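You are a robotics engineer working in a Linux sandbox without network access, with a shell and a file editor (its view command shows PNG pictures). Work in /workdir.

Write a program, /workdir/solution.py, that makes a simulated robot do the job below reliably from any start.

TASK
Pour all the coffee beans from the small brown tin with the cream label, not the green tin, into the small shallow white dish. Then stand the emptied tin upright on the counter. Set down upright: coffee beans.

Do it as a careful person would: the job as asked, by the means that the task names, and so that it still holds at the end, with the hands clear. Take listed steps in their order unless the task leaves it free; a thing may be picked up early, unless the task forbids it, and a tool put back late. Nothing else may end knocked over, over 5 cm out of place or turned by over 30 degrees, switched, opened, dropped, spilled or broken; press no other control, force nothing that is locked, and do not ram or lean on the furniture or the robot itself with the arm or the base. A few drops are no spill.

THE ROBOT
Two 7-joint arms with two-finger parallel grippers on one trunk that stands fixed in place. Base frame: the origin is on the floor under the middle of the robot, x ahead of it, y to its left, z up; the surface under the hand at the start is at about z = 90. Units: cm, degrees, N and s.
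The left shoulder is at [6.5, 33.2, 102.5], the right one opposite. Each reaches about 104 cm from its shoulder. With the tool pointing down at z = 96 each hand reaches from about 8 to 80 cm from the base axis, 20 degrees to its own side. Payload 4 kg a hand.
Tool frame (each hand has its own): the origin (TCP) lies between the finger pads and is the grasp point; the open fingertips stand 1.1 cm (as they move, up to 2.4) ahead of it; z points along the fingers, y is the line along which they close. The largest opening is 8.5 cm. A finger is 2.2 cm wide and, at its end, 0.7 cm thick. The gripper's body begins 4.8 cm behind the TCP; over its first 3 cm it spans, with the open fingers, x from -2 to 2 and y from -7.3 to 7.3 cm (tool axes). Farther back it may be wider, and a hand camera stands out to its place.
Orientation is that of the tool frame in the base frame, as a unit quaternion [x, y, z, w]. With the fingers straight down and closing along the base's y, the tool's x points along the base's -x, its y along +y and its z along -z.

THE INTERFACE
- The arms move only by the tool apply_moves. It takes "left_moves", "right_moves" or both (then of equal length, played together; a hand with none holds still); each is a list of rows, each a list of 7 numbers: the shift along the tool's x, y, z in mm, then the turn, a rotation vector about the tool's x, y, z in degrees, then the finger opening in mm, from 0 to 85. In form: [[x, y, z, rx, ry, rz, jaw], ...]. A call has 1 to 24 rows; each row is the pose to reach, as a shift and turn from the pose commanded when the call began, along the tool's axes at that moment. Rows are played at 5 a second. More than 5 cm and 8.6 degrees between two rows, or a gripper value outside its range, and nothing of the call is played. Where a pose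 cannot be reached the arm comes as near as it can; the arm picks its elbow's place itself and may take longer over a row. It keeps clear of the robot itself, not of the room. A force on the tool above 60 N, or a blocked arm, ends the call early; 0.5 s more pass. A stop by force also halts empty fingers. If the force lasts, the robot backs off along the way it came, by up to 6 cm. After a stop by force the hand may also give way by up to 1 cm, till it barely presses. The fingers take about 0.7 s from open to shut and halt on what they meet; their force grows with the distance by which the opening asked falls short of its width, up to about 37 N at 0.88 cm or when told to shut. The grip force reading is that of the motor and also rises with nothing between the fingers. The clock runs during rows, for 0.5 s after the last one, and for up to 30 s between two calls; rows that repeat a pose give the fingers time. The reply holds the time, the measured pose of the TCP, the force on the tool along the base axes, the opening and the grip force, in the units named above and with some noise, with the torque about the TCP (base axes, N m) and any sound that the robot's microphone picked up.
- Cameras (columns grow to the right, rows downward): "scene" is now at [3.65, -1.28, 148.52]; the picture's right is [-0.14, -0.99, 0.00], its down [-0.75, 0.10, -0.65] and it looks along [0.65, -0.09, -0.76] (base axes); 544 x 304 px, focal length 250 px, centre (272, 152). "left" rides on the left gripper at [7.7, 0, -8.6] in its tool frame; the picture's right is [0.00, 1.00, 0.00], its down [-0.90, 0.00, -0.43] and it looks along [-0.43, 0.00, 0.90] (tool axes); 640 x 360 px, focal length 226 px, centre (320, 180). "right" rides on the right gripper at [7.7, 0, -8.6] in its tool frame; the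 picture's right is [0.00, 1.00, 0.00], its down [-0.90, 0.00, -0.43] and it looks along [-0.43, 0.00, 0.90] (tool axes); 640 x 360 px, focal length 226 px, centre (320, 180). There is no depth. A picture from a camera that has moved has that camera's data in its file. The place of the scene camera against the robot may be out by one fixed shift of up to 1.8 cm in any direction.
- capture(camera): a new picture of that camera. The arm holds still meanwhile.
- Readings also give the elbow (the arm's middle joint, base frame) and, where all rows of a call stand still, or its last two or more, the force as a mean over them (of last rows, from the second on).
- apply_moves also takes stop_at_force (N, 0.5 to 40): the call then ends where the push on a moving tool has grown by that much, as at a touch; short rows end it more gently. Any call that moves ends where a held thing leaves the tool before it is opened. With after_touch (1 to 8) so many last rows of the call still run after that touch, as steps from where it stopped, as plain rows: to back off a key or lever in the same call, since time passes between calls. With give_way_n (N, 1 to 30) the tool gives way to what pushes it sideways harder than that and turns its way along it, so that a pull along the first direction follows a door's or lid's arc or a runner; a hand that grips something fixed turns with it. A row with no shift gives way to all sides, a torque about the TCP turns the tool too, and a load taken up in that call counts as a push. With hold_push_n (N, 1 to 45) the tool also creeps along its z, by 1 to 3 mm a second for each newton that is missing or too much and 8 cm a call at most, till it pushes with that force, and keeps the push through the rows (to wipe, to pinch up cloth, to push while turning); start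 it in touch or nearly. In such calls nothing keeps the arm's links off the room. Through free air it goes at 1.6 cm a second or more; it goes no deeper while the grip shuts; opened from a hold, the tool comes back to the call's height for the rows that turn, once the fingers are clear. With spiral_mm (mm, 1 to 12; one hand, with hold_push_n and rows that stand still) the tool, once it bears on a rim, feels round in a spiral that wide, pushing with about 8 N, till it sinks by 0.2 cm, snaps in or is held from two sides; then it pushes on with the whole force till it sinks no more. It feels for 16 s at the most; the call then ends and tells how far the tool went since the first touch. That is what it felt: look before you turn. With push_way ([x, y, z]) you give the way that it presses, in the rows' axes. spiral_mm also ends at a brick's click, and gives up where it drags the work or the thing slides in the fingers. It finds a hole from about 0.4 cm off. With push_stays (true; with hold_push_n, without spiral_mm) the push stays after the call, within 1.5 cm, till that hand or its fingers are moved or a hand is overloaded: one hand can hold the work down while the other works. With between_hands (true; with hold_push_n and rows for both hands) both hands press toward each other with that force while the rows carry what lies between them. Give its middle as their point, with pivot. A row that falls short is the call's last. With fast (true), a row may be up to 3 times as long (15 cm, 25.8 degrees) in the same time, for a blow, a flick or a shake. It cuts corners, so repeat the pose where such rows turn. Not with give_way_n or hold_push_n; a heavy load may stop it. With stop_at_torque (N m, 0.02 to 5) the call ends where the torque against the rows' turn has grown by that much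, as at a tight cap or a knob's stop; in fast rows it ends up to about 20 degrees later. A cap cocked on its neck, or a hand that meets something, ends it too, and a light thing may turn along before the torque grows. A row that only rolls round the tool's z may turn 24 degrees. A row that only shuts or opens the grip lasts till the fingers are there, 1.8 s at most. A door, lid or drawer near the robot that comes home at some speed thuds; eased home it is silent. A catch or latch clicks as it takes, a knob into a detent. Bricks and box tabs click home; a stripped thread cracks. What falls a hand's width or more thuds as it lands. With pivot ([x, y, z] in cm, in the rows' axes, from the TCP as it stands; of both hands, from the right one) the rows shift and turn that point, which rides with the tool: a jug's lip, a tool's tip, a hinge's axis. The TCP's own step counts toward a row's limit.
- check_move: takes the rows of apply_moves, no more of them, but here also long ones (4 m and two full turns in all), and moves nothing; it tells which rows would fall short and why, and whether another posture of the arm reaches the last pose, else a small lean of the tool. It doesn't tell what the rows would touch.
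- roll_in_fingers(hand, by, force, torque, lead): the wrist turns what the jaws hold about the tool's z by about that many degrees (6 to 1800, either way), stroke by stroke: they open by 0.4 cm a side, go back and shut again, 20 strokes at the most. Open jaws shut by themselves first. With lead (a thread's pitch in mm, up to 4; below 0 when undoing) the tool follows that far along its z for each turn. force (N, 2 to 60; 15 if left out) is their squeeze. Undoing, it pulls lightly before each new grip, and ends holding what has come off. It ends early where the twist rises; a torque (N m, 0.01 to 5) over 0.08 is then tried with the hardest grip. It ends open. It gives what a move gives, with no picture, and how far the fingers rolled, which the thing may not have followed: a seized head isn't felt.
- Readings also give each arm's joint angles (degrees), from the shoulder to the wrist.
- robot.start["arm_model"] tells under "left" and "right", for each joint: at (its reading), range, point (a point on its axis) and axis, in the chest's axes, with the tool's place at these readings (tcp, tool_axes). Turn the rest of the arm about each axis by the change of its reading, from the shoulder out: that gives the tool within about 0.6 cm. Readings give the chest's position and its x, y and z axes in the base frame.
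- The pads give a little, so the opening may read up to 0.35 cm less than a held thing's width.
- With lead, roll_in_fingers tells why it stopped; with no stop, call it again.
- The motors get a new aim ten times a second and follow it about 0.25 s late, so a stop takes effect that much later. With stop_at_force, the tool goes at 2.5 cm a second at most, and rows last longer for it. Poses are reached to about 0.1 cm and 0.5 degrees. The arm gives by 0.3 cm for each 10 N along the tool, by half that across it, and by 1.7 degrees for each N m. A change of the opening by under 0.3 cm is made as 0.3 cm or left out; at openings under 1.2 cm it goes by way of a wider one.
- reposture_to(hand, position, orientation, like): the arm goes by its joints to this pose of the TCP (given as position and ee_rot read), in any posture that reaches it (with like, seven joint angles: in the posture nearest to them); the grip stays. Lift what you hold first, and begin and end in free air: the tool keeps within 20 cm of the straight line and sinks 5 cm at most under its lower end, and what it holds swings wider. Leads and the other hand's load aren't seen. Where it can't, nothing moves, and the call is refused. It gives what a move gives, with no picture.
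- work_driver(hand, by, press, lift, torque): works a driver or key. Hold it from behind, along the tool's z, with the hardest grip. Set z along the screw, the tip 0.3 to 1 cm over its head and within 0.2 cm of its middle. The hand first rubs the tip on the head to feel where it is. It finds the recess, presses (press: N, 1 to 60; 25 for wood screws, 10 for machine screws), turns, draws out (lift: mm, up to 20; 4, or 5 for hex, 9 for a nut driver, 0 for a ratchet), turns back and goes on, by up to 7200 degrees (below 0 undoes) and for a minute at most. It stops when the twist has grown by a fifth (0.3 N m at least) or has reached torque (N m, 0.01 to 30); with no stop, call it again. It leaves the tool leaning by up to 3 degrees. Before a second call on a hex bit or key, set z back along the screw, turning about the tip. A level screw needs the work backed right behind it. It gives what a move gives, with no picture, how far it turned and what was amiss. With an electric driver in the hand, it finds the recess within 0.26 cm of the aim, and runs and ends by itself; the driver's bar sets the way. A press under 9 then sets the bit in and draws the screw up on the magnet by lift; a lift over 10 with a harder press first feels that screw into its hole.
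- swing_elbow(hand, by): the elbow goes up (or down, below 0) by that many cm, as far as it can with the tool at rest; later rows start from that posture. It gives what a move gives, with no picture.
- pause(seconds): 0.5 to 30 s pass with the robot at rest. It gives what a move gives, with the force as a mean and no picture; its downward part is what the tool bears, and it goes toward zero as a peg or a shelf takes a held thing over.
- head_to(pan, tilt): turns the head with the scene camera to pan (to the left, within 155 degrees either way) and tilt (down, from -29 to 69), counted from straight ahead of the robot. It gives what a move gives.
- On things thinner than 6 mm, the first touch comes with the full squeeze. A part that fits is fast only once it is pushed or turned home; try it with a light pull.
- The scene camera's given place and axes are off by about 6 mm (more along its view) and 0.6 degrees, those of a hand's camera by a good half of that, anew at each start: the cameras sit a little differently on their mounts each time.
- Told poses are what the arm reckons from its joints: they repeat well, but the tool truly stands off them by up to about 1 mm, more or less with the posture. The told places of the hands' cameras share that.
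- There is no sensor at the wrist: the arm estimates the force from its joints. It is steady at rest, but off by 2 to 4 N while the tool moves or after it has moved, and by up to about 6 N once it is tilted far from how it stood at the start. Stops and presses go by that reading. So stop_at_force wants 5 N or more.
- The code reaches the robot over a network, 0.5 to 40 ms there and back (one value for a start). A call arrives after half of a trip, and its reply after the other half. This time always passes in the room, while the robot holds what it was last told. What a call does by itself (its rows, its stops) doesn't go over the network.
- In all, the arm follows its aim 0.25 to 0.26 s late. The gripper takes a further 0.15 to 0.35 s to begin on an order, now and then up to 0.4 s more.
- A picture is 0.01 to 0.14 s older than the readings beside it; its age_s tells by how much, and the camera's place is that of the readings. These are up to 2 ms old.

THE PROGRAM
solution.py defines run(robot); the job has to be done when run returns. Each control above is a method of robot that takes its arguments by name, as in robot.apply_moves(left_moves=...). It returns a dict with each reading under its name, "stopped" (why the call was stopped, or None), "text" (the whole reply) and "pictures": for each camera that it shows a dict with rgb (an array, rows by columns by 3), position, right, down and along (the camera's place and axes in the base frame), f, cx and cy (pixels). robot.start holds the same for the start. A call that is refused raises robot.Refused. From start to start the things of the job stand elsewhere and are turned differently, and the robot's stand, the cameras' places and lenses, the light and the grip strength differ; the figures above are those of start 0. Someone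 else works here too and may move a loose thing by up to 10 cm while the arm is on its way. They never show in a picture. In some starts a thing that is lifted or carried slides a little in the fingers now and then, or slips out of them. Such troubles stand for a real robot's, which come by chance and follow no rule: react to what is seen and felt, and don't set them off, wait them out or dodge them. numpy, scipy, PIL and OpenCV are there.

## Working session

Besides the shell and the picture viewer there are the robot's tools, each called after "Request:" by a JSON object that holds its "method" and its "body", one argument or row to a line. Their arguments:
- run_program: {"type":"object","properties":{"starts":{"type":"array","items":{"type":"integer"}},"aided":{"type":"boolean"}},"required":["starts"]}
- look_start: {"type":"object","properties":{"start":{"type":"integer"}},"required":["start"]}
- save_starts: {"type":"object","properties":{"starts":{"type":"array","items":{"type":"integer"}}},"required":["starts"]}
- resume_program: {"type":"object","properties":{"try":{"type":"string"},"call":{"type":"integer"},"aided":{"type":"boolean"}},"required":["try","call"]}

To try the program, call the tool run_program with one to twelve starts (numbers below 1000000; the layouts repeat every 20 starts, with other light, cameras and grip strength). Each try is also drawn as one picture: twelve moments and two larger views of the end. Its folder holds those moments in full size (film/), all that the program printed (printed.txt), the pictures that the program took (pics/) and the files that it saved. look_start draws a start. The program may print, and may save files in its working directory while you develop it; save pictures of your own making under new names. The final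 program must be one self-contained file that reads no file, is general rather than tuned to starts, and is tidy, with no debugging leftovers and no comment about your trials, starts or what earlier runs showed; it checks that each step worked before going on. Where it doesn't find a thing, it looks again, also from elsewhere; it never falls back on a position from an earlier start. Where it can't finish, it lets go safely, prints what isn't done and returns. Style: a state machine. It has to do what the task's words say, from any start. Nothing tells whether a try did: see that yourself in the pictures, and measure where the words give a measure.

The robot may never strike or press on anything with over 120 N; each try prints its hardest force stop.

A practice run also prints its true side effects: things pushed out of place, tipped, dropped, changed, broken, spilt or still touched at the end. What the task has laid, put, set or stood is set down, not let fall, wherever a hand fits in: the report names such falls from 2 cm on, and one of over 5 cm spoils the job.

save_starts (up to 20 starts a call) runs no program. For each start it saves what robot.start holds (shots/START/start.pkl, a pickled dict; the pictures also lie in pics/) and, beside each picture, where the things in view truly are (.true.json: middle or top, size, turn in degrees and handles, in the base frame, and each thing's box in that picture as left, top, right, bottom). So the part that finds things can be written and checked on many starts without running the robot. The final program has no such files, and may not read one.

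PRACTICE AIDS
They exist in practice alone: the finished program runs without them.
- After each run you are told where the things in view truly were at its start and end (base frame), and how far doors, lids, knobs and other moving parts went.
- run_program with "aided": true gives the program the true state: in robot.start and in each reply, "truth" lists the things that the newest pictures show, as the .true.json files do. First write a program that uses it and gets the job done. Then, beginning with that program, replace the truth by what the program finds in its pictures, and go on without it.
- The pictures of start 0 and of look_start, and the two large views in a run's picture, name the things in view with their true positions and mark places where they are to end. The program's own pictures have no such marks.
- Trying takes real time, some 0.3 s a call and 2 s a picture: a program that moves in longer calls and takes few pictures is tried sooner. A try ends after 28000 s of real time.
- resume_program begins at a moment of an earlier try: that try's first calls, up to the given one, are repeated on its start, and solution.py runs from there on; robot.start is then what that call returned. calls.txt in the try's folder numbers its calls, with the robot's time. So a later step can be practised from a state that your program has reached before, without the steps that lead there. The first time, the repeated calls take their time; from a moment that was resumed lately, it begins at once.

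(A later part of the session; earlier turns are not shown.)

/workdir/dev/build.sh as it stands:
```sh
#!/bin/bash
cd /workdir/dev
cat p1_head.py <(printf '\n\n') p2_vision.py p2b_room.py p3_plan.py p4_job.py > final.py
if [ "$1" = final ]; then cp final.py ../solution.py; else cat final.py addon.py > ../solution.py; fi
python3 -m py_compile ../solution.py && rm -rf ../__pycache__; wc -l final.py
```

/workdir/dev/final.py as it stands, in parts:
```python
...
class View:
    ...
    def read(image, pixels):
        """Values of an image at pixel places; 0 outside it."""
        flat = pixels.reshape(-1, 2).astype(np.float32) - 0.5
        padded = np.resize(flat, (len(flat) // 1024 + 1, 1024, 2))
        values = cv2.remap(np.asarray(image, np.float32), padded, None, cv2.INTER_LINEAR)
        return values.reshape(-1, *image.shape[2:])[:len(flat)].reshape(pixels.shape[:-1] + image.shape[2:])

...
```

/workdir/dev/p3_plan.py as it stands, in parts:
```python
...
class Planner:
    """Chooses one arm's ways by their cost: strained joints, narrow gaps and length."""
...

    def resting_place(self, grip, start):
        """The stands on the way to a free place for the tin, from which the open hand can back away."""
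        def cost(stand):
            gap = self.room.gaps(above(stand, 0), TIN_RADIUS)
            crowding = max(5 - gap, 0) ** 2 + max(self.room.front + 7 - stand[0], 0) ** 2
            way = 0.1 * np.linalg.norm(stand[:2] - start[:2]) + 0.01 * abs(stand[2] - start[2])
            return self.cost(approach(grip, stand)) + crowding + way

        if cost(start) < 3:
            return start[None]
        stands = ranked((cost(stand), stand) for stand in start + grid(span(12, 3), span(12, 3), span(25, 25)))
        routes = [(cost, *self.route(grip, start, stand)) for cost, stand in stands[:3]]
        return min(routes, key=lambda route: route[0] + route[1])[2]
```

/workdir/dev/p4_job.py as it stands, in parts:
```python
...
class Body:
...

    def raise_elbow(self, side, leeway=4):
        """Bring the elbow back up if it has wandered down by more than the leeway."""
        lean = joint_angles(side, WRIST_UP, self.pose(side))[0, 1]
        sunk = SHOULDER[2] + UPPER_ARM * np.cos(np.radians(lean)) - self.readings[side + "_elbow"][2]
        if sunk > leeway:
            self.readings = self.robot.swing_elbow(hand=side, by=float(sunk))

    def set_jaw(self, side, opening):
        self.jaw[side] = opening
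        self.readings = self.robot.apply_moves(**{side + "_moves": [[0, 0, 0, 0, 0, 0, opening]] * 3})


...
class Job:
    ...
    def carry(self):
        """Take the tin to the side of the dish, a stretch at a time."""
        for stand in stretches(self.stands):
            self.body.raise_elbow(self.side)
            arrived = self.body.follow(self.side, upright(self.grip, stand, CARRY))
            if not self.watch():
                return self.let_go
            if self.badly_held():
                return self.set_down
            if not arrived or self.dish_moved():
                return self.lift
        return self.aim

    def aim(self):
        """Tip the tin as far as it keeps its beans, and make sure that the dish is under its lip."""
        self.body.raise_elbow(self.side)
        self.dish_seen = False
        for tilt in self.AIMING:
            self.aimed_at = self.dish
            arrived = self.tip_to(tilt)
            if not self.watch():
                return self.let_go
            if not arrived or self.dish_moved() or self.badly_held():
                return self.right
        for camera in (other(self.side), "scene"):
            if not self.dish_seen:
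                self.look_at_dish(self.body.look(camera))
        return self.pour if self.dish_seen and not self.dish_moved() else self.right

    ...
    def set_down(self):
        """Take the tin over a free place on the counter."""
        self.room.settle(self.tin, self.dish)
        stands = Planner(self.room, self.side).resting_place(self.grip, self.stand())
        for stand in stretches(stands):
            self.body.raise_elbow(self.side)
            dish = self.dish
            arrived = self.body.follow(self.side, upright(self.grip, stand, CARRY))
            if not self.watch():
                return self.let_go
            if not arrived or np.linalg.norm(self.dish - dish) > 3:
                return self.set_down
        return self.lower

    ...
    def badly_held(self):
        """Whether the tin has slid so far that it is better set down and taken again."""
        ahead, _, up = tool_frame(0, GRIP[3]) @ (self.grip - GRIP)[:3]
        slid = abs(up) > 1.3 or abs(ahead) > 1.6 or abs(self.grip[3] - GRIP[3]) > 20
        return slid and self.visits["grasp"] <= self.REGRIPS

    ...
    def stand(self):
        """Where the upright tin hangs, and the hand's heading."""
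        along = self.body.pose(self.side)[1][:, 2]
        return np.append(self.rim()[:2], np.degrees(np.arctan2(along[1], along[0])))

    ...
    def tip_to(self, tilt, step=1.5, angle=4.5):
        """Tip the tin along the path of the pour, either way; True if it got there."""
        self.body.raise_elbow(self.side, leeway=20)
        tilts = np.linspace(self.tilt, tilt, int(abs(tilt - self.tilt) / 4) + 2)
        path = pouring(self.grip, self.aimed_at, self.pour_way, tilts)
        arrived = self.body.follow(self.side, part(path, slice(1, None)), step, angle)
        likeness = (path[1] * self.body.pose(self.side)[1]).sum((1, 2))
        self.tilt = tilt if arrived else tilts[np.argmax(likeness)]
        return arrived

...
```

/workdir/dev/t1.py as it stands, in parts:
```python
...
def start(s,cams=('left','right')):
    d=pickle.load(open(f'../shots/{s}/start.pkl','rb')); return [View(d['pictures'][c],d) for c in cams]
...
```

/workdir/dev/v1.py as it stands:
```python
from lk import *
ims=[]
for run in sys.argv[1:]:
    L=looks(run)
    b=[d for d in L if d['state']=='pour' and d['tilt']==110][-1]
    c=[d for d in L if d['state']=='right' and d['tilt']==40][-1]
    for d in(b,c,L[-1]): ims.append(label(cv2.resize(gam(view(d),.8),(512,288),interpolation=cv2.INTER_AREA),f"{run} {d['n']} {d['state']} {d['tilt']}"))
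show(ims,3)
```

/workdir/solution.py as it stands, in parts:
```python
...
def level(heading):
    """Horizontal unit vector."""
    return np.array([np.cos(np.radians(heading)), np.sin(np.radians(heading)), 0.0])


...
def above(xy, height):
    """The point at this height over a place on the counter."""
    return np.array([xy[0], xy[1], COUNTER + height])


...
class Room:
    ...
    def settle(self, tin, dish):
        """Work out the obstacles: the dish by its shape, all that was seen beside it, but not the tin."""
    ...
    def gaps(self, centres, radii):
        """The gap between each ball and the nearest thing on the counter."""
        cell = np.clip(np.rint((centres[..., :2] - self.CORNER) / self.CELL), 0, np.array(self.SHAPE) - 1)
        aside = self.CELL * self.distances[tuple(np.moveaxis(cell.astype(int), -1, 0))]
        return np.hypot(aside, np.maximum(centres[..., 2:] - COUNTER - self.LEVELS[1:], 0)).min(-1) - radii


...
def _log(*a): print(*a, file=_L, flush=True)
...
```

```bash
cd /workdir/runs; grep -E "app|swi|==|plan" 012_start17/log.txt | cut -c1-200 | sed -n 8,70p; echo; grep -E "app|swi|==|plan" 012_start26/log.txt | cut -c1-200 | sed -n 8,70p; cat ../dev/t16.py
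```

```text
  #12 app r 50.0 [62.05, 3.27, 97.07] F [0 1 1] w 8.5 q [ 58  49   0  85 -98 -66  51] e 130 
  #14 app r 54.0 [69.23, 0.5, 94.0] F [-2 -1  0] w 8.5 q [ 51  54   3  80 -95 -59  51] e 127 
== grasp
  #15 app r 55.7 [69.24, 0.54, 94.02] F [-2  0  0] w 6.72 q [ 51  54   3  80 -95 -59  51] e 127 
== lift
  #17 app r 57.3 [69.31, 0.51, 97.49] F [-2 -1 -2] w 6.72 q [ 51  50   2  80 -96 -60  55] e 129 
   plan right [ 69.69   0.36 -19.96] [62.68  6.32 34.72] [55.67 12.27 90.  ] [ 90. 165.]
== carry
  #20 app r 60.5 [65.71, 3.3, 97.48] F [ 0 -2 -2] w 6.75 q [ 47  40   1 105 -57 -43  31] e 135 
  #22 app r 62.9 [62.44, 6.17, 98.05] F [ 0 -2 -2] w 6.75 q [ 26  37 -12 116  -5 -44  10] e 136 
  #24 app r 65.3 [59.16, 9.09, 98.19] F [ 2 -2 -1] w 6.75 q [  1  44 -32 109  49 -33  -9] e 133 
  #26 app r 67.7 [55.62, 12.02, 97.94] F [ 0 -1 -2] w 6.75 q [ -1  52 -32  89 109 -45 -50] e 129 
== aim
  #28 app r 70.6 [53.28, 12.64, 99.53] F [ 1  0 -1] w 6.75 q [ -2  43 -42 104  81 -22   4] e 134 
  #30 app r 73.2 [50.03, 13.53, 99.11] F [2 0 0] w 6.61 q [ 19  34 -20 118  37 -37  56] e 138 
== pour
  #32 app r 78.3 [48.91, 13.37, 97.88] F [ 1 -1 -1] w 6.54 q [ 34  36  -7 126  17 -54  84] e 137 
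  #34 app r 83.2 [47.59, 13.74, 98.25] F [ 0 -3 -2] w 6.54 q [ 45  40   0 131   6 -71 104] e 135 
  #36 app r 86.1 [46.72, 13.98, 98.55] F [-1 -3 -2] w 6.54 q [ 50  43   2 132   1 -79 113] e 133 
  #38 app r 89.3 [46.05, 14.0, 99.53] F [ 1 -2 -2] w 6.54 q [ 54  47   5 133  -3 -89 120] e 131 
  #40 app r 92.3 [45.02, 14.23, 100.65] F [ 1 -4 -3] w 6.54 q [ 58  49   8 134  -6 -96 126] e 130 
== check_empty
== right
  #42 app r 95.6 [48.49, 13.34, 98.26] F [ 0 -1 -2] w 6.54 q [ 41  37  -4 129   7 -62  96] e 136 
  #44 app r 99.4 [52.36, 12.33, 98.99] F [2 0 0] w 6.54 q [ -1  41 -43 108  62 -18  25] e 135 
  #46 app r 102.8 [55.09, 11.51, 97.24] F [ 0 -1  2] w 6.47 q [-18  87 -95  90  55  33  34] e 106 
== set_down
  #48 swi r 108.7 [55.08, 11.54, 97.22] F [1 1 0] w 6.47 q [ -4  52 -38  90 -64  39 125] e 129  right hand out of reach, approached as far as the arm can: row 1
  #49 app r 110.3 [53.62, 7.01, 96.68] F [ 1  0 -1] w 6.44 q [-10  51 -39  96 -63  40 128] e 129 
  #51 app r 112.1 [52.13, 2.43, 96.33] F [-1 -1 -1] w 6.44 q [-16  50 -40 101 -63  43 132] e 130 
== lower
  #53 app r 113.4 [52.16, 2.46, 96.34] F [-1 -1 -1] w 6.44 q [-16  50 -40 101 -63  43 132] e 130 
  #54 app r 117.4 [52.16, 2.41, 92.71] F [0 0 3] w 6.37 q [-16  54 -39 101 -64  41 138] e 127 stopped in row 17 (right hand): the force on the tool changed by as much as was asked; the stopped in row 
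== let_go
  #55 app r 118.9 [52.16, 2.41, 92.71] F [0 0 3] w 8.5 q [-16  54 -39 101 -64  41 138] e 127 
  #56 app r 120.4 [52.17, -4.26, 95.49] F [ 0 -1  2] w 8.5 q [-23  50 -37 102 -58  50 134] e 130 
  #57 app r 122.4 [52.11, -4.25, 108.04] F [ 2  0 -1] w 8.5 q [-24  36 -38  96 -56  60 116] e 137 
== verify
== report

  #11 app l 40.8 [40.86, 16.39, 97.04] F [ 5 -3  0] w 8.51 q [-19  34   0 121 116 -78 -23] e 137 
  #13 app l 44.5 [40.85, 9.26, 93.96] F [ 4 -3 -2] w 8.51 q [-11  38  -4 125 105 -69 -19] e 136 
== grasp
  #14 app l 46.5 [40.82, 9.27, 93.98] F [ 4 -4 -2] w 6.56 q [-11  38  -4 125 105 -69 -19] e 136 
== lift
  #16 app l 48.0 [40.77, 9.25, 97.54] F [ 5 -3 -3] w 6.56 q [-12  33  -4 124 107 -71 -25] e 138 
   plan left [ 40.77   8.87 -89.81] [ 39.54  -7.48 -79.93] [ 38.32 -23.84 -70.  ] [-70.  15.]
== carry
  #19 app l 50.7 [40.15, 1.04, 97.44] F [ 3 -4 -4] w 6.56 q [ -2  31 -10 129  89 -60 -21] e 138 
  #21 app l 52.9 [39.52, -7.12, 97.52] F [ 4 -3 -4] w 6.56 q [ 11  31 -15 131  64 -52 -14] e 139 
  #23 app l 55.1 [38.85, -15.25, 97.47] F [ 5 -6 -4] w 6.56 q [ 27  32 -17 128  38 -46  -6] e 138 
  #25 app l 57.2 [38.18, -23.51, 97.51] F [ 3 -4 -3] w 6.56 q [ 43  35 -14 120  18 -41   0] e 137 
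== aim
  #27 app l 60.4 [40.5, -24.83, 99.21] F [ 3 -4 -3] w 6.56 q [ 14  46 -44 108  48 -24 -40] e 132 
  #29 app l 63.0 [43.22, -24.06, 98.92] F [ 6 -4 -3] w 6.56 q [ -2  71 -72 100  74  -5 -64] e 117 
== pour
  #31 app l 67.7 [43.81, -23.87, 99.17] F [ 5 -2 -3] w 6.56 q [ -5  94 -94  96  69  15 -58] e 100 
  #33 swi l 73.7 [43.79, -23.85, 99.19] F [ 6 -4 -3] w 6.56 q [ -4  77 -74  96 -57  12  55] e 112  left hand out of reach, approached as far as the arm can: row 1
  #34 app l 78.0 [45.19, -23.52, 99.88] F [ 6 -5 -3] w 6.56 q [ -4  80 -71  93 -64  22  46] e 110 
  #36 app l 80.8 [45.92, -23.34, 99.99] F [ 6 -4 -4] w 6.56 q [ -4  84 -71  91 -66  26  41] e 108 
  #38 app l 83.7 [46.81, -23.09, 100.0] F [ 7 -3 -4] w 6.56 q [ -4  86 -70  90 -68  29  35] e 106 
  #40 app l 86.6 [47.7, -22.82, 101.75] F [ 7 -5 -3] w 6.56 q [ -5  87 -72  90 -72  30  31] e 105 
== check_empty
== right
  #42 app l 89.9 [44.49, -23.65, 99.65] F [ 6 -3 -4] w 6.56 q [ -4  78 -71  94 -61  19  50] e 112 
  #44 app l 93.6 [40.76, -24.68, 98.67] F [ 5 -3 -2] w 6.56 q [  0  72 -81 106 -43 -17  70] e 116 
  #46 app l 96.8 [38.35, -25.36, 97.13] F [ 4 -4 -2] w 6.56 q [ 11  65 -75 116 -27 -46  79] e 121 
== set_down
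  #48 swi l 101.2 [38.32, -25.41, 97.11] F [ 5 -4 -5] w 6.56 q [ 43  36 -15 117  16 -38   2] e 136 
  #49 app l 102.5 [40.03, -31.32, 97.57] F [ 5 -2 -2] w 6.56 q [ 33  45 -27 100  44 -26 -10] e 133 
  #51 app l 104.9 [41.51, -37.32, 97.59] F [ 4 -3 -2] w 6.56 q [ 16  81 -86  78  76  21   5] e 110 
== lower
  #53 app l 106.2 [41.48, -37.33, 97.56] F [ 4 -3 -3] w 6.56 q [ 16  81 -86  78  76  20   5] e 110 
  #54 app l 110.3 [41.5, -37.35, 94.09] F [ 4 -3  1] w 6.56 q [ 16  83 -84  78  76  18   6] e 108 stopped in row 18 (left hand): the force on the tool changed by as much as was asked; the  stopped in 
== let_go
  #55 app l 112.0 [41.51, -37.34, 94.06] F [ 4 -3  0] w 8.51 q [ 16  83 -84  78  76  18   6] e 108 
  #56 app l 113.7 [42.19, -30.39, 96.93] F [ 4 -3 -1] w 8.51 q [  7  80 -85  88  74  18   5] e 111 
  #57 app l 115.4 [42.13, -30.47, 108.11] F [ 4 -3 -1] w 8.51 q [  8  73 -95  82  66  30   8] e 115 
== verify
== report
from sim2 import *
np.set_printoptions(precision=0)
def staged(side,paths):
    Qs=[];Es=[];A=[]; q=None
    for p in paths:
        p=refined(p,1.5,4); a=joint_angles(side,-1,p)
        if q is None or abs(q[2])>12: q=a[0]
        Q,E=tracked(side,q[None],p[0][None],p[1][None]); q=Q[0,-1]; Qs.append(Q[0]); Es.append(E[0]); A.append(a)
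    Q,E,A=map(np.vstack,(Qs,Es,A))
    return f"e{E[:,2].min():.0f} j1 {Q[:,0].max():3.0f} j4 {Q[:,3].max():3.0f} j6 {Q[:,5].max():3.0f}/{A[:,5].max():3.0f} j7 {abs(Q[:,6]).max():3.0f}"
def legs(st):
    S=[st[0],*stretches(st)]; return [upright(GRIP,np.array([a,b]),CARRY) for a,b in zip(S,S[1:])]
for run,seen,tin,dish in pickle.load(open('rooms.pkl','rb'))[int(sys.argv[1])::2]:
    room=Room(); room.seen=seen; room.settle(tin,dish)
    c,side,st,pour=ranked(j for s in SIDES for j in Planner(room,s).jobs(tin,dish,[]))[0]
    ap=approach(GRIP,st[0]); P=Planner(room,side); T=[0,*Job.AIMING,*Job.POURING,*Job.RIGHTING]; rest=P.resting_place(GRIP,st[-1])
    o=[staged(side,legs(st)),staged(side,[pouring(GRIP,dish,pour,np.linspace(a,b,8)) for a,b in zip(T,T[1:])]),staged(side,legs(rest))[:4]]
    def gap(p,balls): return room.gaps(swept(p,balls),balls[:,3]).min()
    b=pouring(GRIP,dish,pour,np.linspace(0,130,27))
    hb=np.vstack([hand_balls(7),tin_balls(GRIP)]); lip=held_rings(part(b,21),GRIP[None],3.5)[0][:,2].min()-90
    print(f"{run[9:]:>2} {side[0]} c{c:4.1f} h{st[0,2]:4.0f}>{pour[0]:4.0f} s{pour[1]-pour[0]:3.0f} lip{lip:.1f} gaps {gap(refined(ap,1,5),hand_balls(8.5)):.1f} {gap(refined(upright(GRIP,st,CARRY),1,5),hb):.1f} |",' | '.join(o),flush=True)
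```

```bash
cd /workdir/dev; python3 - <<'E'
import re
s=open('p4_job.py').read()
old=s[s.index("    def raise_elbow("):s.index("    def set_jaw(")]
new='''    def raise_elbow(self, side):
        """Bring the elbow back to the top if it has begun to wander round, which the upper arm's twist tells."""
        if abs(self.readings[side + "_joint angles"][2]) > 12:
            self.readings = self.robot.swing_elbow(hand=side, by=30.0)

'''
s=s.replace(old,new)
s=s.replace("        self.body.raise_elbow(self.side, leeway=20)\n","        self.body.raise_elbow(self.side)\n")
s=s.replace('''under its lip."""
        self.body.raise_elbow(self.side)
''','''under its lip."""
''')
open('p4_job.py','w').write(s)
E
sed -i "s/d\['tilt'\]==40/d['tilt']==35/" ev.py v1.py; ./build.sh
```

```text
983 final.py
```

Request:
{"method": "run_program", "body": {
  "starts": [37,46,42],
  "aided": true
}}

```text
start 37: the program ran to its end; ended at 131 s after 73 calls; force stops 0; side effects: none; picture: runs/013_start37/film.png
truly, at the start (base frame, cm): coffee bean cup middle [69.3, 0.9, 93.5], turned 24.0 degrees; butter dish middle [44.4, 15.1, 91.2], turned 117.0 degrees; main counter top [67.5, 45.0, 90.0], turned 180.0 degrees; ground coffee tin middle [65.0, -9.0, 94.0], turned -90.0 degrees; teaspoon middle [62.0, -22.0, 90.4], turned -176.0 degrees
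truly, at the end (base frame, cm): coffee bean cup middle [55.1, 4.6, 93.5], turned 112.0 degrees; butter dish middle [44.4, 15.1, 91.2], turned 117.0 degrees; main counter top [67.5, 45.0, 90.0], turned 180.0 degrees; ground coffee tin middle [65.0, -9.0, 94.0], turned -90.0 degrees; orange half middle [64.5, 16.5, 91.7], turned 180.0 degrees; teaspoon middle [62.0, -22.0, 90.4], turned -176.0 degrees; coffee mill crank middle [84.0, -6.5, 111.1], turned to 0.0 degrees (shut 0.0, open 360.0); orange half middle [72.6, 18.8, 91.7], turned 180.0 degrees; grounds cup middle [83.5, 0.0, 94.6], turned -90.0 degrees; coffee mill middle [85.0, 0.0, 105.2], turned -90.0 degrees; tea drawer middle [60.3, -13.9, 74.5], slid to 0.0 (shut 0.0, open 42.1); coffee filter basket middle [77.8, -28.0, 112.7], turned -90.0 degrees; coffee carafe middle [75.6, -28.0, 100.0], turned 180.0 degrees; orange half middle [80.5, 15.5, 91.7], turned 180.0 degrees; coffee maker shower arm middle [81.1, -30.9, 120.3], turned to 0.0 degrees (shut 0.0, open 80.0); waffle iron switch middle [67.0, 61.5, 92.8], turned to -8.0 degrees (shut -8.0, open 8.0)
truly, parts that move: coffee maker shower arm turns from 0 (shut) to 80 (open) degrees: 0 at the start, 0 to 0 on the way, 0 at the end; coffee mill crank turns from 0 (shut) to 360 (open) degrees: 0 at the start, 0 to 0 on the way, 0 at the end; tea drawer slides from 0 (shut) to 421 (open) mm: 0 at the start, 0 to 0 on the way, 0 at the end; waffle iron switch turns from -8 (shut) to 8 (open) degrees: -8 at the start, -8 to -8 on the way, -8 at the end
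Done: the beans are in the dish and the empty tin stands on the counter.
surve inspe verif plan get_r reach grasp lift carry aim pour check right set_d lower let_g verif repor

start 46: the program ran to its end; ended at 116 s after 67 calls; force stops 0; side effects: none; picture: runs/013_start46/film.png
truly, at the start (base frame, cm): coffee bean cup middle [40.6, 8.8, 93.5], turned 11.0 degrees; butter dish middle [49.8, -22.6, 91.2], turned -72.0 degrees; main counter top [67.5, 45.0, 90.0], turned -180.0 degrees; teaspoon middle [62.0, -22.0, 90.4], turned -176.0 degrees; coffee filter basket middle [77.8, -28.0, 112.7], turned -90.0 degrees; coffee mug middle [63.1, -56.2, 94.8], turned -140.0 degrees; coffee maker switch middle [69.3, -44.0, 92.0], turned to -8.0 degrees (shut -8.0, open 8.0); orange half middle [64.5, 16.5, 91.7], turned -180.0 degrees; ground coffee tin middle [65.0, -9.0, 94.0], turned -90.0 degrees; coffee maker shower arm middle [81.1, -30.8, 120.3], turned to 0.0 degrees (shut 0.0, open 80.0); coffee carafe middle [75.6, -28.0, 100.0], turned -180.0 degrees; coffee maker tank middle [79.0, -44.2, 102.2], turned -90.0 degrees; coffee maker middle [79.0, -35.0, 104.5], turned -90.0 degrees
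truly, at the end (base frame, cm): coffee bean cup middle [41.5, -37.7, 93.5], turned 33.0 degrees; butter dish middle [49.8, -22.6, 91.2], turned -72.0 degrees; teaspoon middle [62.0, -22.0, 90.4], turned -176.0 degrees; ground coffee tin middle [65.0, -9.0, 94.0], turned -90.0 degrees; coffee maker switch middle [69.3, -44.0, 92.0], turned to -8.0 degrees (shut -8.0, open 8.0); coffee mug middle [63.1, -56.2, 94.8], turned -140.0 degrees; coffee carafe middle [75.6, -28.0, 100.0], turned -180.0 degrees; coffee filter basket middle [77.8, -28.0, 112.7], turned -90.0 degrees; tea drawer middle [60.3, -13.9, 74.5], slid to 0.0 (shut 0.0, open 42.1); coffee maker tank middle [79.0, -44.2, 102.2], turned -90.0 degrees; coffee maker middle [79.0, -35.0, 104.5], turned -90.0 degrees; coffee maker shower arm middle [81.1, -30.8, 120.3], turned to 0.0 degrees (shut 0.0, open 80.0)
truly, parts that move: coffee maker switch turns from -8 (shut) to 8 (open) degrees: -8 at the start, -8 to -8 on the way, -8 at the end; coffee maker shower arm turns from 0 (shut) to 80 (open) degrees: 0 at the start, 0 to 0 on the way, 0 at the end; tea drawer slides from 0 (shut) to 421 (open) mm: 0 at the start, 0 to 0 on the way, 0 at the end; junk drawer slides from 0 (shut) to 421 (open) mm: 0 at the start, 0 to 0 on the way, 0 at the end; coffee mill crank turns from 0 (shut) to 360 (open) degrees: 0 at the start, 0 to 0 on the way, 0 at the end
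Done: the beans are in the dish and the empty tin stands on the counter.
surve inspe verif plan get_r reach grasp lift carry aim pour check right set_d lower let_g verif repor

start 42: the program ran to its end; ended at 136 s after 77 calls; force stops 0; side effects: none; picture: runs/013_start42/film.png
truly, at the start (base frame, cm): coffee bean cup middle [65.6, 2.5, 93.5], turned -143.0 degrees; butter dish middle [46.7, 1.8, 91.2], turned -13.0 degrees; main counter top [72.5, 45.0, 90.0], turned 180.0 degrees; orange half middle [69.5, 16.5, 91.7], turned 180.0 degrees; ground coffee tin middle [70.0, -9.0, 94.0], turned -90.0 degrees
truly, at the end (base frame, cm): coffee bean cup middle [54.8, 15.1, 93.5], turned 131.0 degrees; butter dish middle [46.7, 1.8, 91.2], turned -13.0 degrees; main counter top [72.5, 45.0, 90.0], turned 180.0 degrees; orange half middle [69.5, 16.5, 91.7], turned 180.0 degrees; orange half middle [77.6, 18.8, 91.7], turned 180.0 degrees; juice glass middle [85.0, 34.0, 95.4], turned 180.0 degrees; orange half middle [85.5, 15.5, 91.7], turned 180.0 degrees; citrus press middle [85.5, 34.0, 100.2], turned -90.0 degrees; ground coffee tin middle [70.0, -9.0, 94.0], turned -90.0 degrees; grounds cup middle [88.5, 0.0, 94.6], turned -90.0 degrees; coffee mill middle [90.0, 0.0, 105.2], turned -90.0 degrees; coffee mug middle [68.1, -56.2, 94.8], turned -140.0 degrees; citrus press lever middle [95.2, 34.0, 122.5], turned to 100.0 degrees (shut 0.0, open 100.0); coffee mill crank middle [89.0, -6.5, 111.1], turned to 0.0 degrees (shut 0.0, open 360.0); junk drawer middle [64.8, 50.0, 74.3], slid to 0.0 (shut 0.0, open 42.1)
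truly, parts that move: coffee mill crank turns from 0 (shut) to 360 (open) degrees: 0 at the start, 0 to 0 on the way, 0 at the end; tea drawer slides from 0 (shut) to 421 (open) mm: 0 at the start, 0 to 0 on the way, 0 at the end; junk drawer slides from 0 (shut) to 421 (open) mm: 0 at the start, 0 to 0 on the way, 0 at the end; waffle iron switch turns from -8 (shut) to 8 (open) degrees: -8 at the start, -8 to -8 on the way, -8 at the end; citrus press lever turns from 0 (shut) to 100 (open) degrees: 100 at the start, 100 to 100 on the way, 100 at the end
Done: the beans are in the dish and the empty tin stands on the counter.
surve inspe verif plan get_r reach grasp lift carry set_d lower let_g verif plan get_r reach grasp lift carry aim pour check right set_d lower let_g verif repor
```

```bash
cd /workdir/dev; python3 ev.py 013_start37 013_start46 013_start42; for r in 37 46; do grep -E "app|swi|==|plan" ../runs/013_start$r/log.txt | cut -c1-170 | sed -n 12,70p; done; python3 v1.py 013_start37 013_start46 013_start42
```

```text
37 r h90 s68 {} gerr [0.5 0.1 0.6] q [ 78 131 104  82 130] e 128 sw 10 derr [-0.1  0. ] pile [0.6 0. ] 0.6 tilt 129 2 carry0:[-0.1 -0.9]
46 l h-70 s85 {} gerr [0.4 0.3 0.7] q [ 72 132 117  83 150] e 124 sw 9 derr [-0.4 -0.5] pile [0.2 0. ] 0.6 tilt 130 1 right0:[0.1 0.6]
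42 l h-100 s-75 {} gerr [0.2 0.3 0.4] q [ 44 142 125 104 145] e 128 sw 0 derr [0.3 0. ] pile [1.3 0.4] 0.67 tilt 129 2 carry0:[-0.5 -1.8]
== lift
  #17 app r 56.8 [68.91, 0.23, 97.5] F [ 3  0 -1] w 6.72 q [ 51  50   1  81 -96 -60  54] e 130 
   plan right [ 69.32   0.08 -19.88] [62.16  5.08 34.75] [55.   10.08 90.  ] [ 90. 158.]
== carry
  #20 app r 59.1 [66.59, 1.71, 97.6] F [2 0 0] w 6.8 q [ 50  42   3 100 -72 -47  38] e 134 
  #22 app r 61.0 [64.45, 3.45, 98.26] F [ 2 -1 -1] w 6.8 q [ 43  40   0 114 -33 -52  14] e 135 
  #24 app r 63.7 [62.3, 5.04, 98.23] F [1 2 0] w 6.8 q [ 29  39  -6 119   1 -53   3] e 135 
  #26 app r 65.6 [59.8, 6.62, 98.21] F [0 2 0] w 6.8 q [ 15  40 -12 117  34 -51  -7] e 135 
  #28 app r 67.6 [57.4, 8.52, 98.18] F [-4  1  1] w 6.8 q [  6  44 -17 107  67 -50 -22] e 133 
  #30 swi r 69.4 [57.42, 8.51, 98.2] F [-3  1  0] w 6.8 q [ 13  43  -6 108  66 -57 -26] e 133  right hand out of reach, approached as far as the arm can: row 1
  #31 app r 71.4 [54.97, 10.09, 98.26] F [-2  3  0] w 6.8 q [ 12  48  -5  94  90 -66 -40] e 131 
== aim
  #33 app r 74.3 [52.31, 11.13, 99.82] F [-3  1  0] w 6.76 q [ 20  35  -3 106  80 -48  -7] e 137 
  #35 app r 77.3 [49.72, 12.51, 99.33] F [0 2 1] w 6.76 q [ 44  27   9 118  42 -32  37] e 140 
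== pour
  #37 app r 82.1 [48.79, 12.97, 97.83] F [0 2 0] w 6.76 q [ 64  32  25 125  15 -43  68] e 138 
  #39 swi r 84.0 [48.75, 12.99, 97.82] F [ 0  1 -1] w 6.76 q [ 55  30  12 125   9 -42  78] e 139  right hand out of reach, approached as far as the arm can: row 1
  #40 app r 88.1 [47.33, 13.57, 97.86] F [-1  0  0] w 6.76 q [ 70  37  22 129  -8 -56  97] e 136 
  #42 swi r 90.0 [47.37, 13.47, 97.83] F [-1  2  0] w 6.76 q [ 62  36  11 129 -11 -57 105] e 137  right hand out of reach, approached as far as the arm can: row 1
  #43 app r 92.3 [46.6, 13.83, 98.46] F [ 0  0 -1] w 6.76 q [ 69  39  14 130 -18 -65 112] e 135 
  #45 swi r 93.8 [46.6, 13.84, 98.43] F [ 0  0 -1] w 6.76 q [ 69  39  14 130 -18 -65 112] e 135  right hand out of reach, approached as far as the arm can: row 1
  #46 app r 96.2 [45.8, 14.17, 99.27] F [-1  1  1] w 6.76 q [ 74  42  17 131 -22 -71 118] e 134 
  #48 swi r 97.6 [45.81, 14.15, 99.26] F [-1  1  1] w 6.76 q [ 74  42  17 131 -22 -71 118] e 134  right hand out of reach, approached as far as the arm can: row 1
  #49 app r 99.9 [44.93, 14.43, 100.09] F [0 1 0] w 6.76 q [ 78  47  20 131 -26 -79 123] e 131 
== check_empty
== right
  #51 swi r 101.9 [44.93, 14.44, 100.14] F [0 2 1] w 6.76 q [ 71  45  10 131 -26 -82 130] e 132  right hand out of reach, approached as far as the arm can: row 1
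  #52 app r 104.2 [47.72, 13.35, 97.61] F [-2  1  0] w 6.76 q [ 53  34   1 128 -11 -54 106] e 137 
  #54 app r 107.0 [49.68, 12.54, 99.03] F [-2  3  2] w 6.76 q [ 25  29 -19 119  17 -27  72] e 139 
  #56 swi r 109.0 [49.68, 12.53, 98.99] F [-2  2  2] w 6.76 q [ 37  27  -2 120  28 -30  57] e 140  right hand out of reach, approached as far as the arm can: row 1
  #57 app r 111.2 [52.72, 11.4, 99.82] F [-3  2  0] w 6.76 q [  0  37 -38 105  91 -19 -12] e 136 
  #59 swi r 113.1 [52.67, 11.42, 99.86] F [-2  2  0] w 6.76 q [ 10  34 -23 105  87 -28 -12] e 138  right hand out of reach, approached as far as the arm can: row 1
  #60 app r 115.4 [55.3, 10.17, 97.99] F [-2  1  0] w 6.76 q [  4  47 -20  91 104 -51 -50] e 131 
== set_down
  #62 swi r 117.2 [55.25, 10.22, 98.02] F [-3  3  0] w 6.76 q [  8  46 -14  91 101 -55 -49] e 132  right hand out of reach, approached as far as the arm can: row 1
  #63 app r 118.5 [55.25, 7.14, 98.06] F [-2  3  1] w 6.76 q [  5  40 -15 105  84 -47 -36] e 135 
  #65 swi r 119.9 [55.25, 7.16, 98.02] F [-2  3  1] w 6.76 q [  5  40 -15 105  84 -47 -36] e 135  right hand out of reach, approached as far as the arm can: row 1
  #66 app r 121.1 [55.07, 4.15, 98.08] F [-2  2  0] w 6.76 q [  6  35 -15 117  61 -44 -22] e 137 
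== lower
  #68 app r 122.3 [55.07, 4.16, 98.04] F [-2  2  0] w 6.76 q [  6  35 -15 117  61 -44 -22] e 137 
  #69 app r 126.0 [55.04, 4.18, 95.05] F [-3  1  2] w 6.76 q [  7  39 -14 118  58 -47 -16] e 135 stopped in row 16 (right hand): the force on the tool changed by as much 
== let_go
  #70 app r 127.8 [55.04, 4.18, 95.06] F [-3  1  2] w 8.52 q [  7  39 -14 118  58 -47 -16] e 135 
  #71 app r 129.5 [52.02, -2.19, 97.82] F [-2  4  3] w 8.52 q [ -2  32 -13 125  67 -50 -19] e 138 
  #72 app r 131.2 [52.07, -2.16, 108.05] F [-1  1  2] w 8.52 q [ -5  18 -16 119  83 -46 -46] e 142 
== verify
== report
== lift
  #16 app l 46.7 [40.79, 9.74, 97.46] F [ 2 -1 -4] w 6.52 q [-14  33  -6 124 108 -70 -24] e 138 
   plan left [ 40.74   9.22 -89.69] [ 39.4   -7.66 -79.87] [ 38.05 -24.55 -70.  ] [-70.  15.]
== carry
  #19 app l 49.2 [40.1, 1.26, 97.26] F [ 0  0 -2] w 6.52 q [ -2  31 -10 130  88 -60 -20] e 139 
  #21 app l 51.4 [39.34, -7.12, 97.29] F [ 4 -1 -5] w 6.52 q [ 11  31 -16 132  63 -52 -13] e 139 
  #23 swi l 52.7 [39.35, -7.06, 97.29] F [ 4 -1 -5] w 6.52 q [ 11  31 -16 132  63 -52 -13] e 139  left hand out of reach, approached as far as the arm can: row 1
  #24 app l 54.2 [38.52, -15.66, 97.34] F [ 2  1 -4] w 6.52 q [ 27  33 -17 128  39 -46  -5] e 138 
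  #26 swi l 55.6 [38.53, -15.67, 97.31] F [ 2  1 -4] w 6.52 q [ 27  33 -17 128  39 -46  -5] e 138  left hand out of reach, approached as far as the arm can: row 1
  #27 app l 57.1 [38.0, -24.04, 97.36] F [ 2  0 -2] w 6.48 q [ 44  35 -13 120  17 -41   0] e 137 
== aim
  #29 swi l 58.6 [37.96, -24.05, 97.33] F [ 2  0 -2] w 6.44 q [ 44  35 -13 120  17 -41   0] e 137  left hand out of reach, approached as far as the arm can: row 1
  #30 app l 61.0 [40.17, -24.13, 98.75] F [ 2  0 -3] w 6.4 q [ 15  45 -42 110  48 -26 -40] e 132 
  #32 swi l 63.5 [40.22, -24.11, 98.82] F [ 1  0 -3] w 6.4 q [ 36  37  -9 110  57 -43 -63] e 136  left hand out of reach, approached as far as the arm can: row 1
  #33 app l 65.4 [42.11, -23.63, 98.22] F [ 3  0 -4] w 6.4 q [ 26  45 -15 106  65 -52 -85] e 132 
== pour
  #35 swi l 67.4 [42.06, -23.65, 98.24] F [ 1 -1 -4] w 6.4 q [ 36  44   0 107  63 -60 -90] e 133  left hand out of reach, approached as far as the arm can: row 1
  #36 app l 71.5 [43.18, -23.41, 98.91] F [ 1  1 -4] w 6.4 q [  31   48   -4  102   68  -66 -109] e 130 
  #38 app l 76.2 [44.1, -23.11, 99.3] F [ 1  2 -2] w 6.4 q [  26   54   -8   98   70  -72 -124] e 127 
  #40 app l 79.1 [45.02, -22.85, 99.43] F [ 2  0 -3] w 6.4 q [  25   56   -9   97   71  -75 -133] e 126 
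  #42 app l 82.1 [45.93, -22.64, 100.12] F [ 0  0 -4] w 6.4 q [  23   59  -12   96   70  -77 -140] e 124 
  #44 app l 85.1 [46.92, -22.4, 101.23] F [ 1 -1 -4] w 6.4 q [  21   60  -15   95   69  -78 -148] e 124 
== check_empty
== right
  #46 swi l 86.7 [46.89, -22.37, 101.27] F [ 1  1 -1] w 6.4 q [  26   59   -7   95   65  -83 -150] e 124  left hand out of reach, approached as far as the arm can: row 1
  #47 app l 89.0 [43.73, -23.33, 99.27] F [ 0  0 -3] w 6.4 q [  32   52    1   99   68  -76 -124] e 128 
  #49 app l 91.7 [41.88, -23.8, 98.07] F [ 0  0 -4] w 6.4 q [ 40  45   7 105  65 -66 -98] e 132 
  #51 app l 94.5 [39.37, -24.44, 98.09] F [ 1  0 -2] w 6.4 q [ 53  38  14 113  53 -56 -69] e 136 
  #53 swi l 96.0 [39.4, -24.47, 98.14] F [ 0 -1 -2] w 6.4 q [ 53  38  14 113  53 -56 -68] e 136  left hand out of reach, approached as far as the arm can: row 1
  #54 app l 98.8 [38.16, -24.74, 96.32] F [-1  0 -3] w 6.32 q [ 72  40  26 121  27 -58 -26] e 134 
== set_down
  #56 swi l 100.7 [38.16, -24.83, 96.4] F [ 0  1 -3] w 6.32 q [ 68  39  20 121  25 -56 -22] e 135  left hand out of reach, approached as far as the arm can: row 1
  #57 app l 102.0 [39.72, -30.82, 95.68] F [ 1 -1 -3] w 6.32 q [ 69  44  18 110  23 -50 -23] e 133 
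  #59 swi l 103.9 [39.72, -30.74, 95.67] F [ 1  1 -4] w 6.32 q [ 60  43   5 110  20 -47 -13] e 133  left hand out of reach, approached as far as the arm can: row 1
  #60 app l 105.2 [41.13, -36.94, 95.72] F [-1  1 -3] w 6.32 q [ 62  48   4  98  18 -39 -14] e 131 
== lower
  #62 app l 106.7 [41.18, -36.84, 95.7] F [-1  1 -3] w 6.32 q [ 61  48   4  98  18 -40 -14] e 131 
  #63 app l 110.8 [41.15, -36.94, 92.45] F [-2  0 -1] w 6.32 q [ 62  51   4  98  17 -42 -12] e 129 stopped in row 18 (left hand): the force on the tool changed by as much
== let_go
  #64 app l 112.5 [41.15, -36.93, 92.5] F [1 0 1] w 8.52 q [ 62  51   4  98  16 -42 -12] e 129 
  #65 app l 114.0 [38.7, -30.23, 94.67] F [ 0  1 -2] w 8.52 q [ 60  44   4 112  16 -50 -10] e 133 
  #66 app l 116.1 [38.79, -30.19, 108.07] F [2 0 0] w 8.52 q [ 58  28   1 107  24 -30 -18] e 140 
== verify
== report
```

View /workdir/pics/a.png

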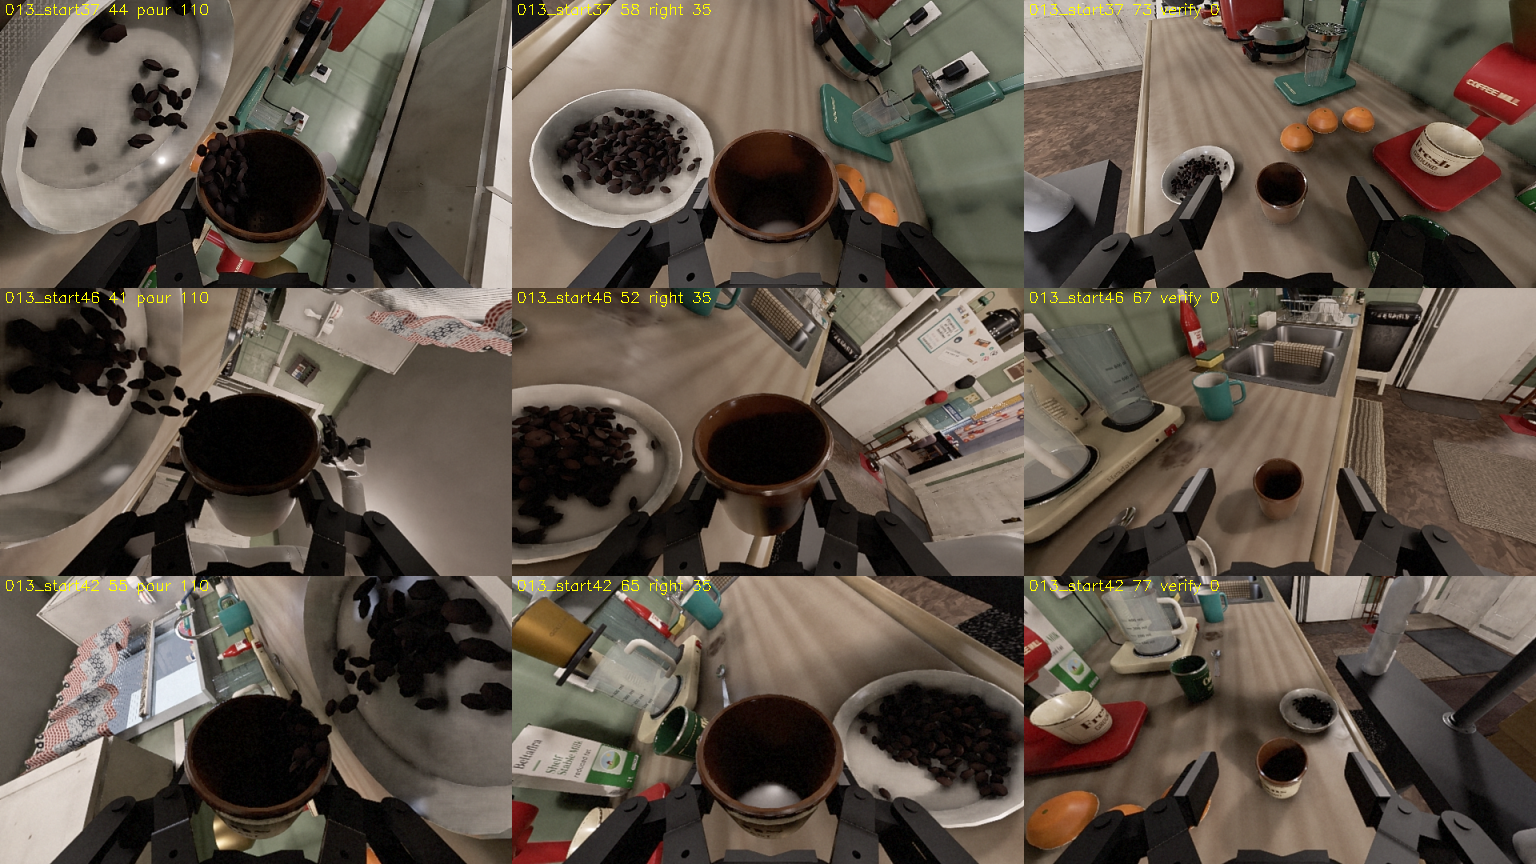

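```bash
cd /workdir/dev; python3 - <<'E'
s=open('p4_job.py').read()
s=s.replace('[2]) > 12:','[2]) > 15:')
s=s.replace("        stands = Planner(self.room, self.side).resting_place(self.grip, self.stand())\n","        stands = Planner(self.room, self.side).resting_place(self.grip, self.stand(), urgent=self.badly_held())\n")
open('p4_job.py','w').write(s)
s=open('p3_plan.py').read()
s=s.replace("def resting_place(self, grip, start):","def resting_place(self, grip, start, urgent):")
s=s.replace("way = 0.1 * np.linalg.norm(stand[:2] - start[:2]) + 0.01 * abs(stand[2] - start[2])","way = (0.6 if urgent else 0.1) * (np.linalg.norm(stand[:2] - start[:2]) + abs(stand[2] - start[2]) / 10)")
open('p3_plan.py','w').write(s)
E
cat > test_addon.py <<'E'

# ======== fault injection (development only) ========
_rng = np.random.default_rng()
def _offset(j, base, others, size):
    for _ in range(200):
        o = size * level(_rng.uniform(0, 360))[:2]
        p = base + o
        if p[0] > 39 and j.room.gaps(above(p, 0), 5.0) > 0.5 and all(np.linalg.norm(p - x) > 11 for x in others): return o
    return o
def _inject(state, visit, what):
    f = getattr(Job, state)
    @_ft.wraps(f)
    def g(self):
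        if self.visits[state] == visit and not getattr(self, '_did' + state, False):
            setattr(self, '_did' + state, True); what(self)
        return f(self)
    setattr(Job, state, g)
def _move_dish(j):
    o = _offset(j, j.dish, [j.tin], _rng.uniform(6, 10)); j.dish = j.dish + o; _log('!!! dish belief shifted', o); print('dish belief shifted', o)
def _move_tin(j):
    o = _offset(j, j.tin, [j.dish], _rng.uniform(5, 10)); j.tin = j.tin + o; _log('!!! tin belief shifted', o); print('tin belief shifted', o)
E
./build.sh; cat test_addon.py >> ../solution.py; cat >> ../solution.py <<'E'
_inject('plan', 1, lambda j: (j.room.settle(j.tin, j.dish), _move_tin(j)))
_inject('lift', 1, _move_dish)
E
```

```text
983 final.py
```

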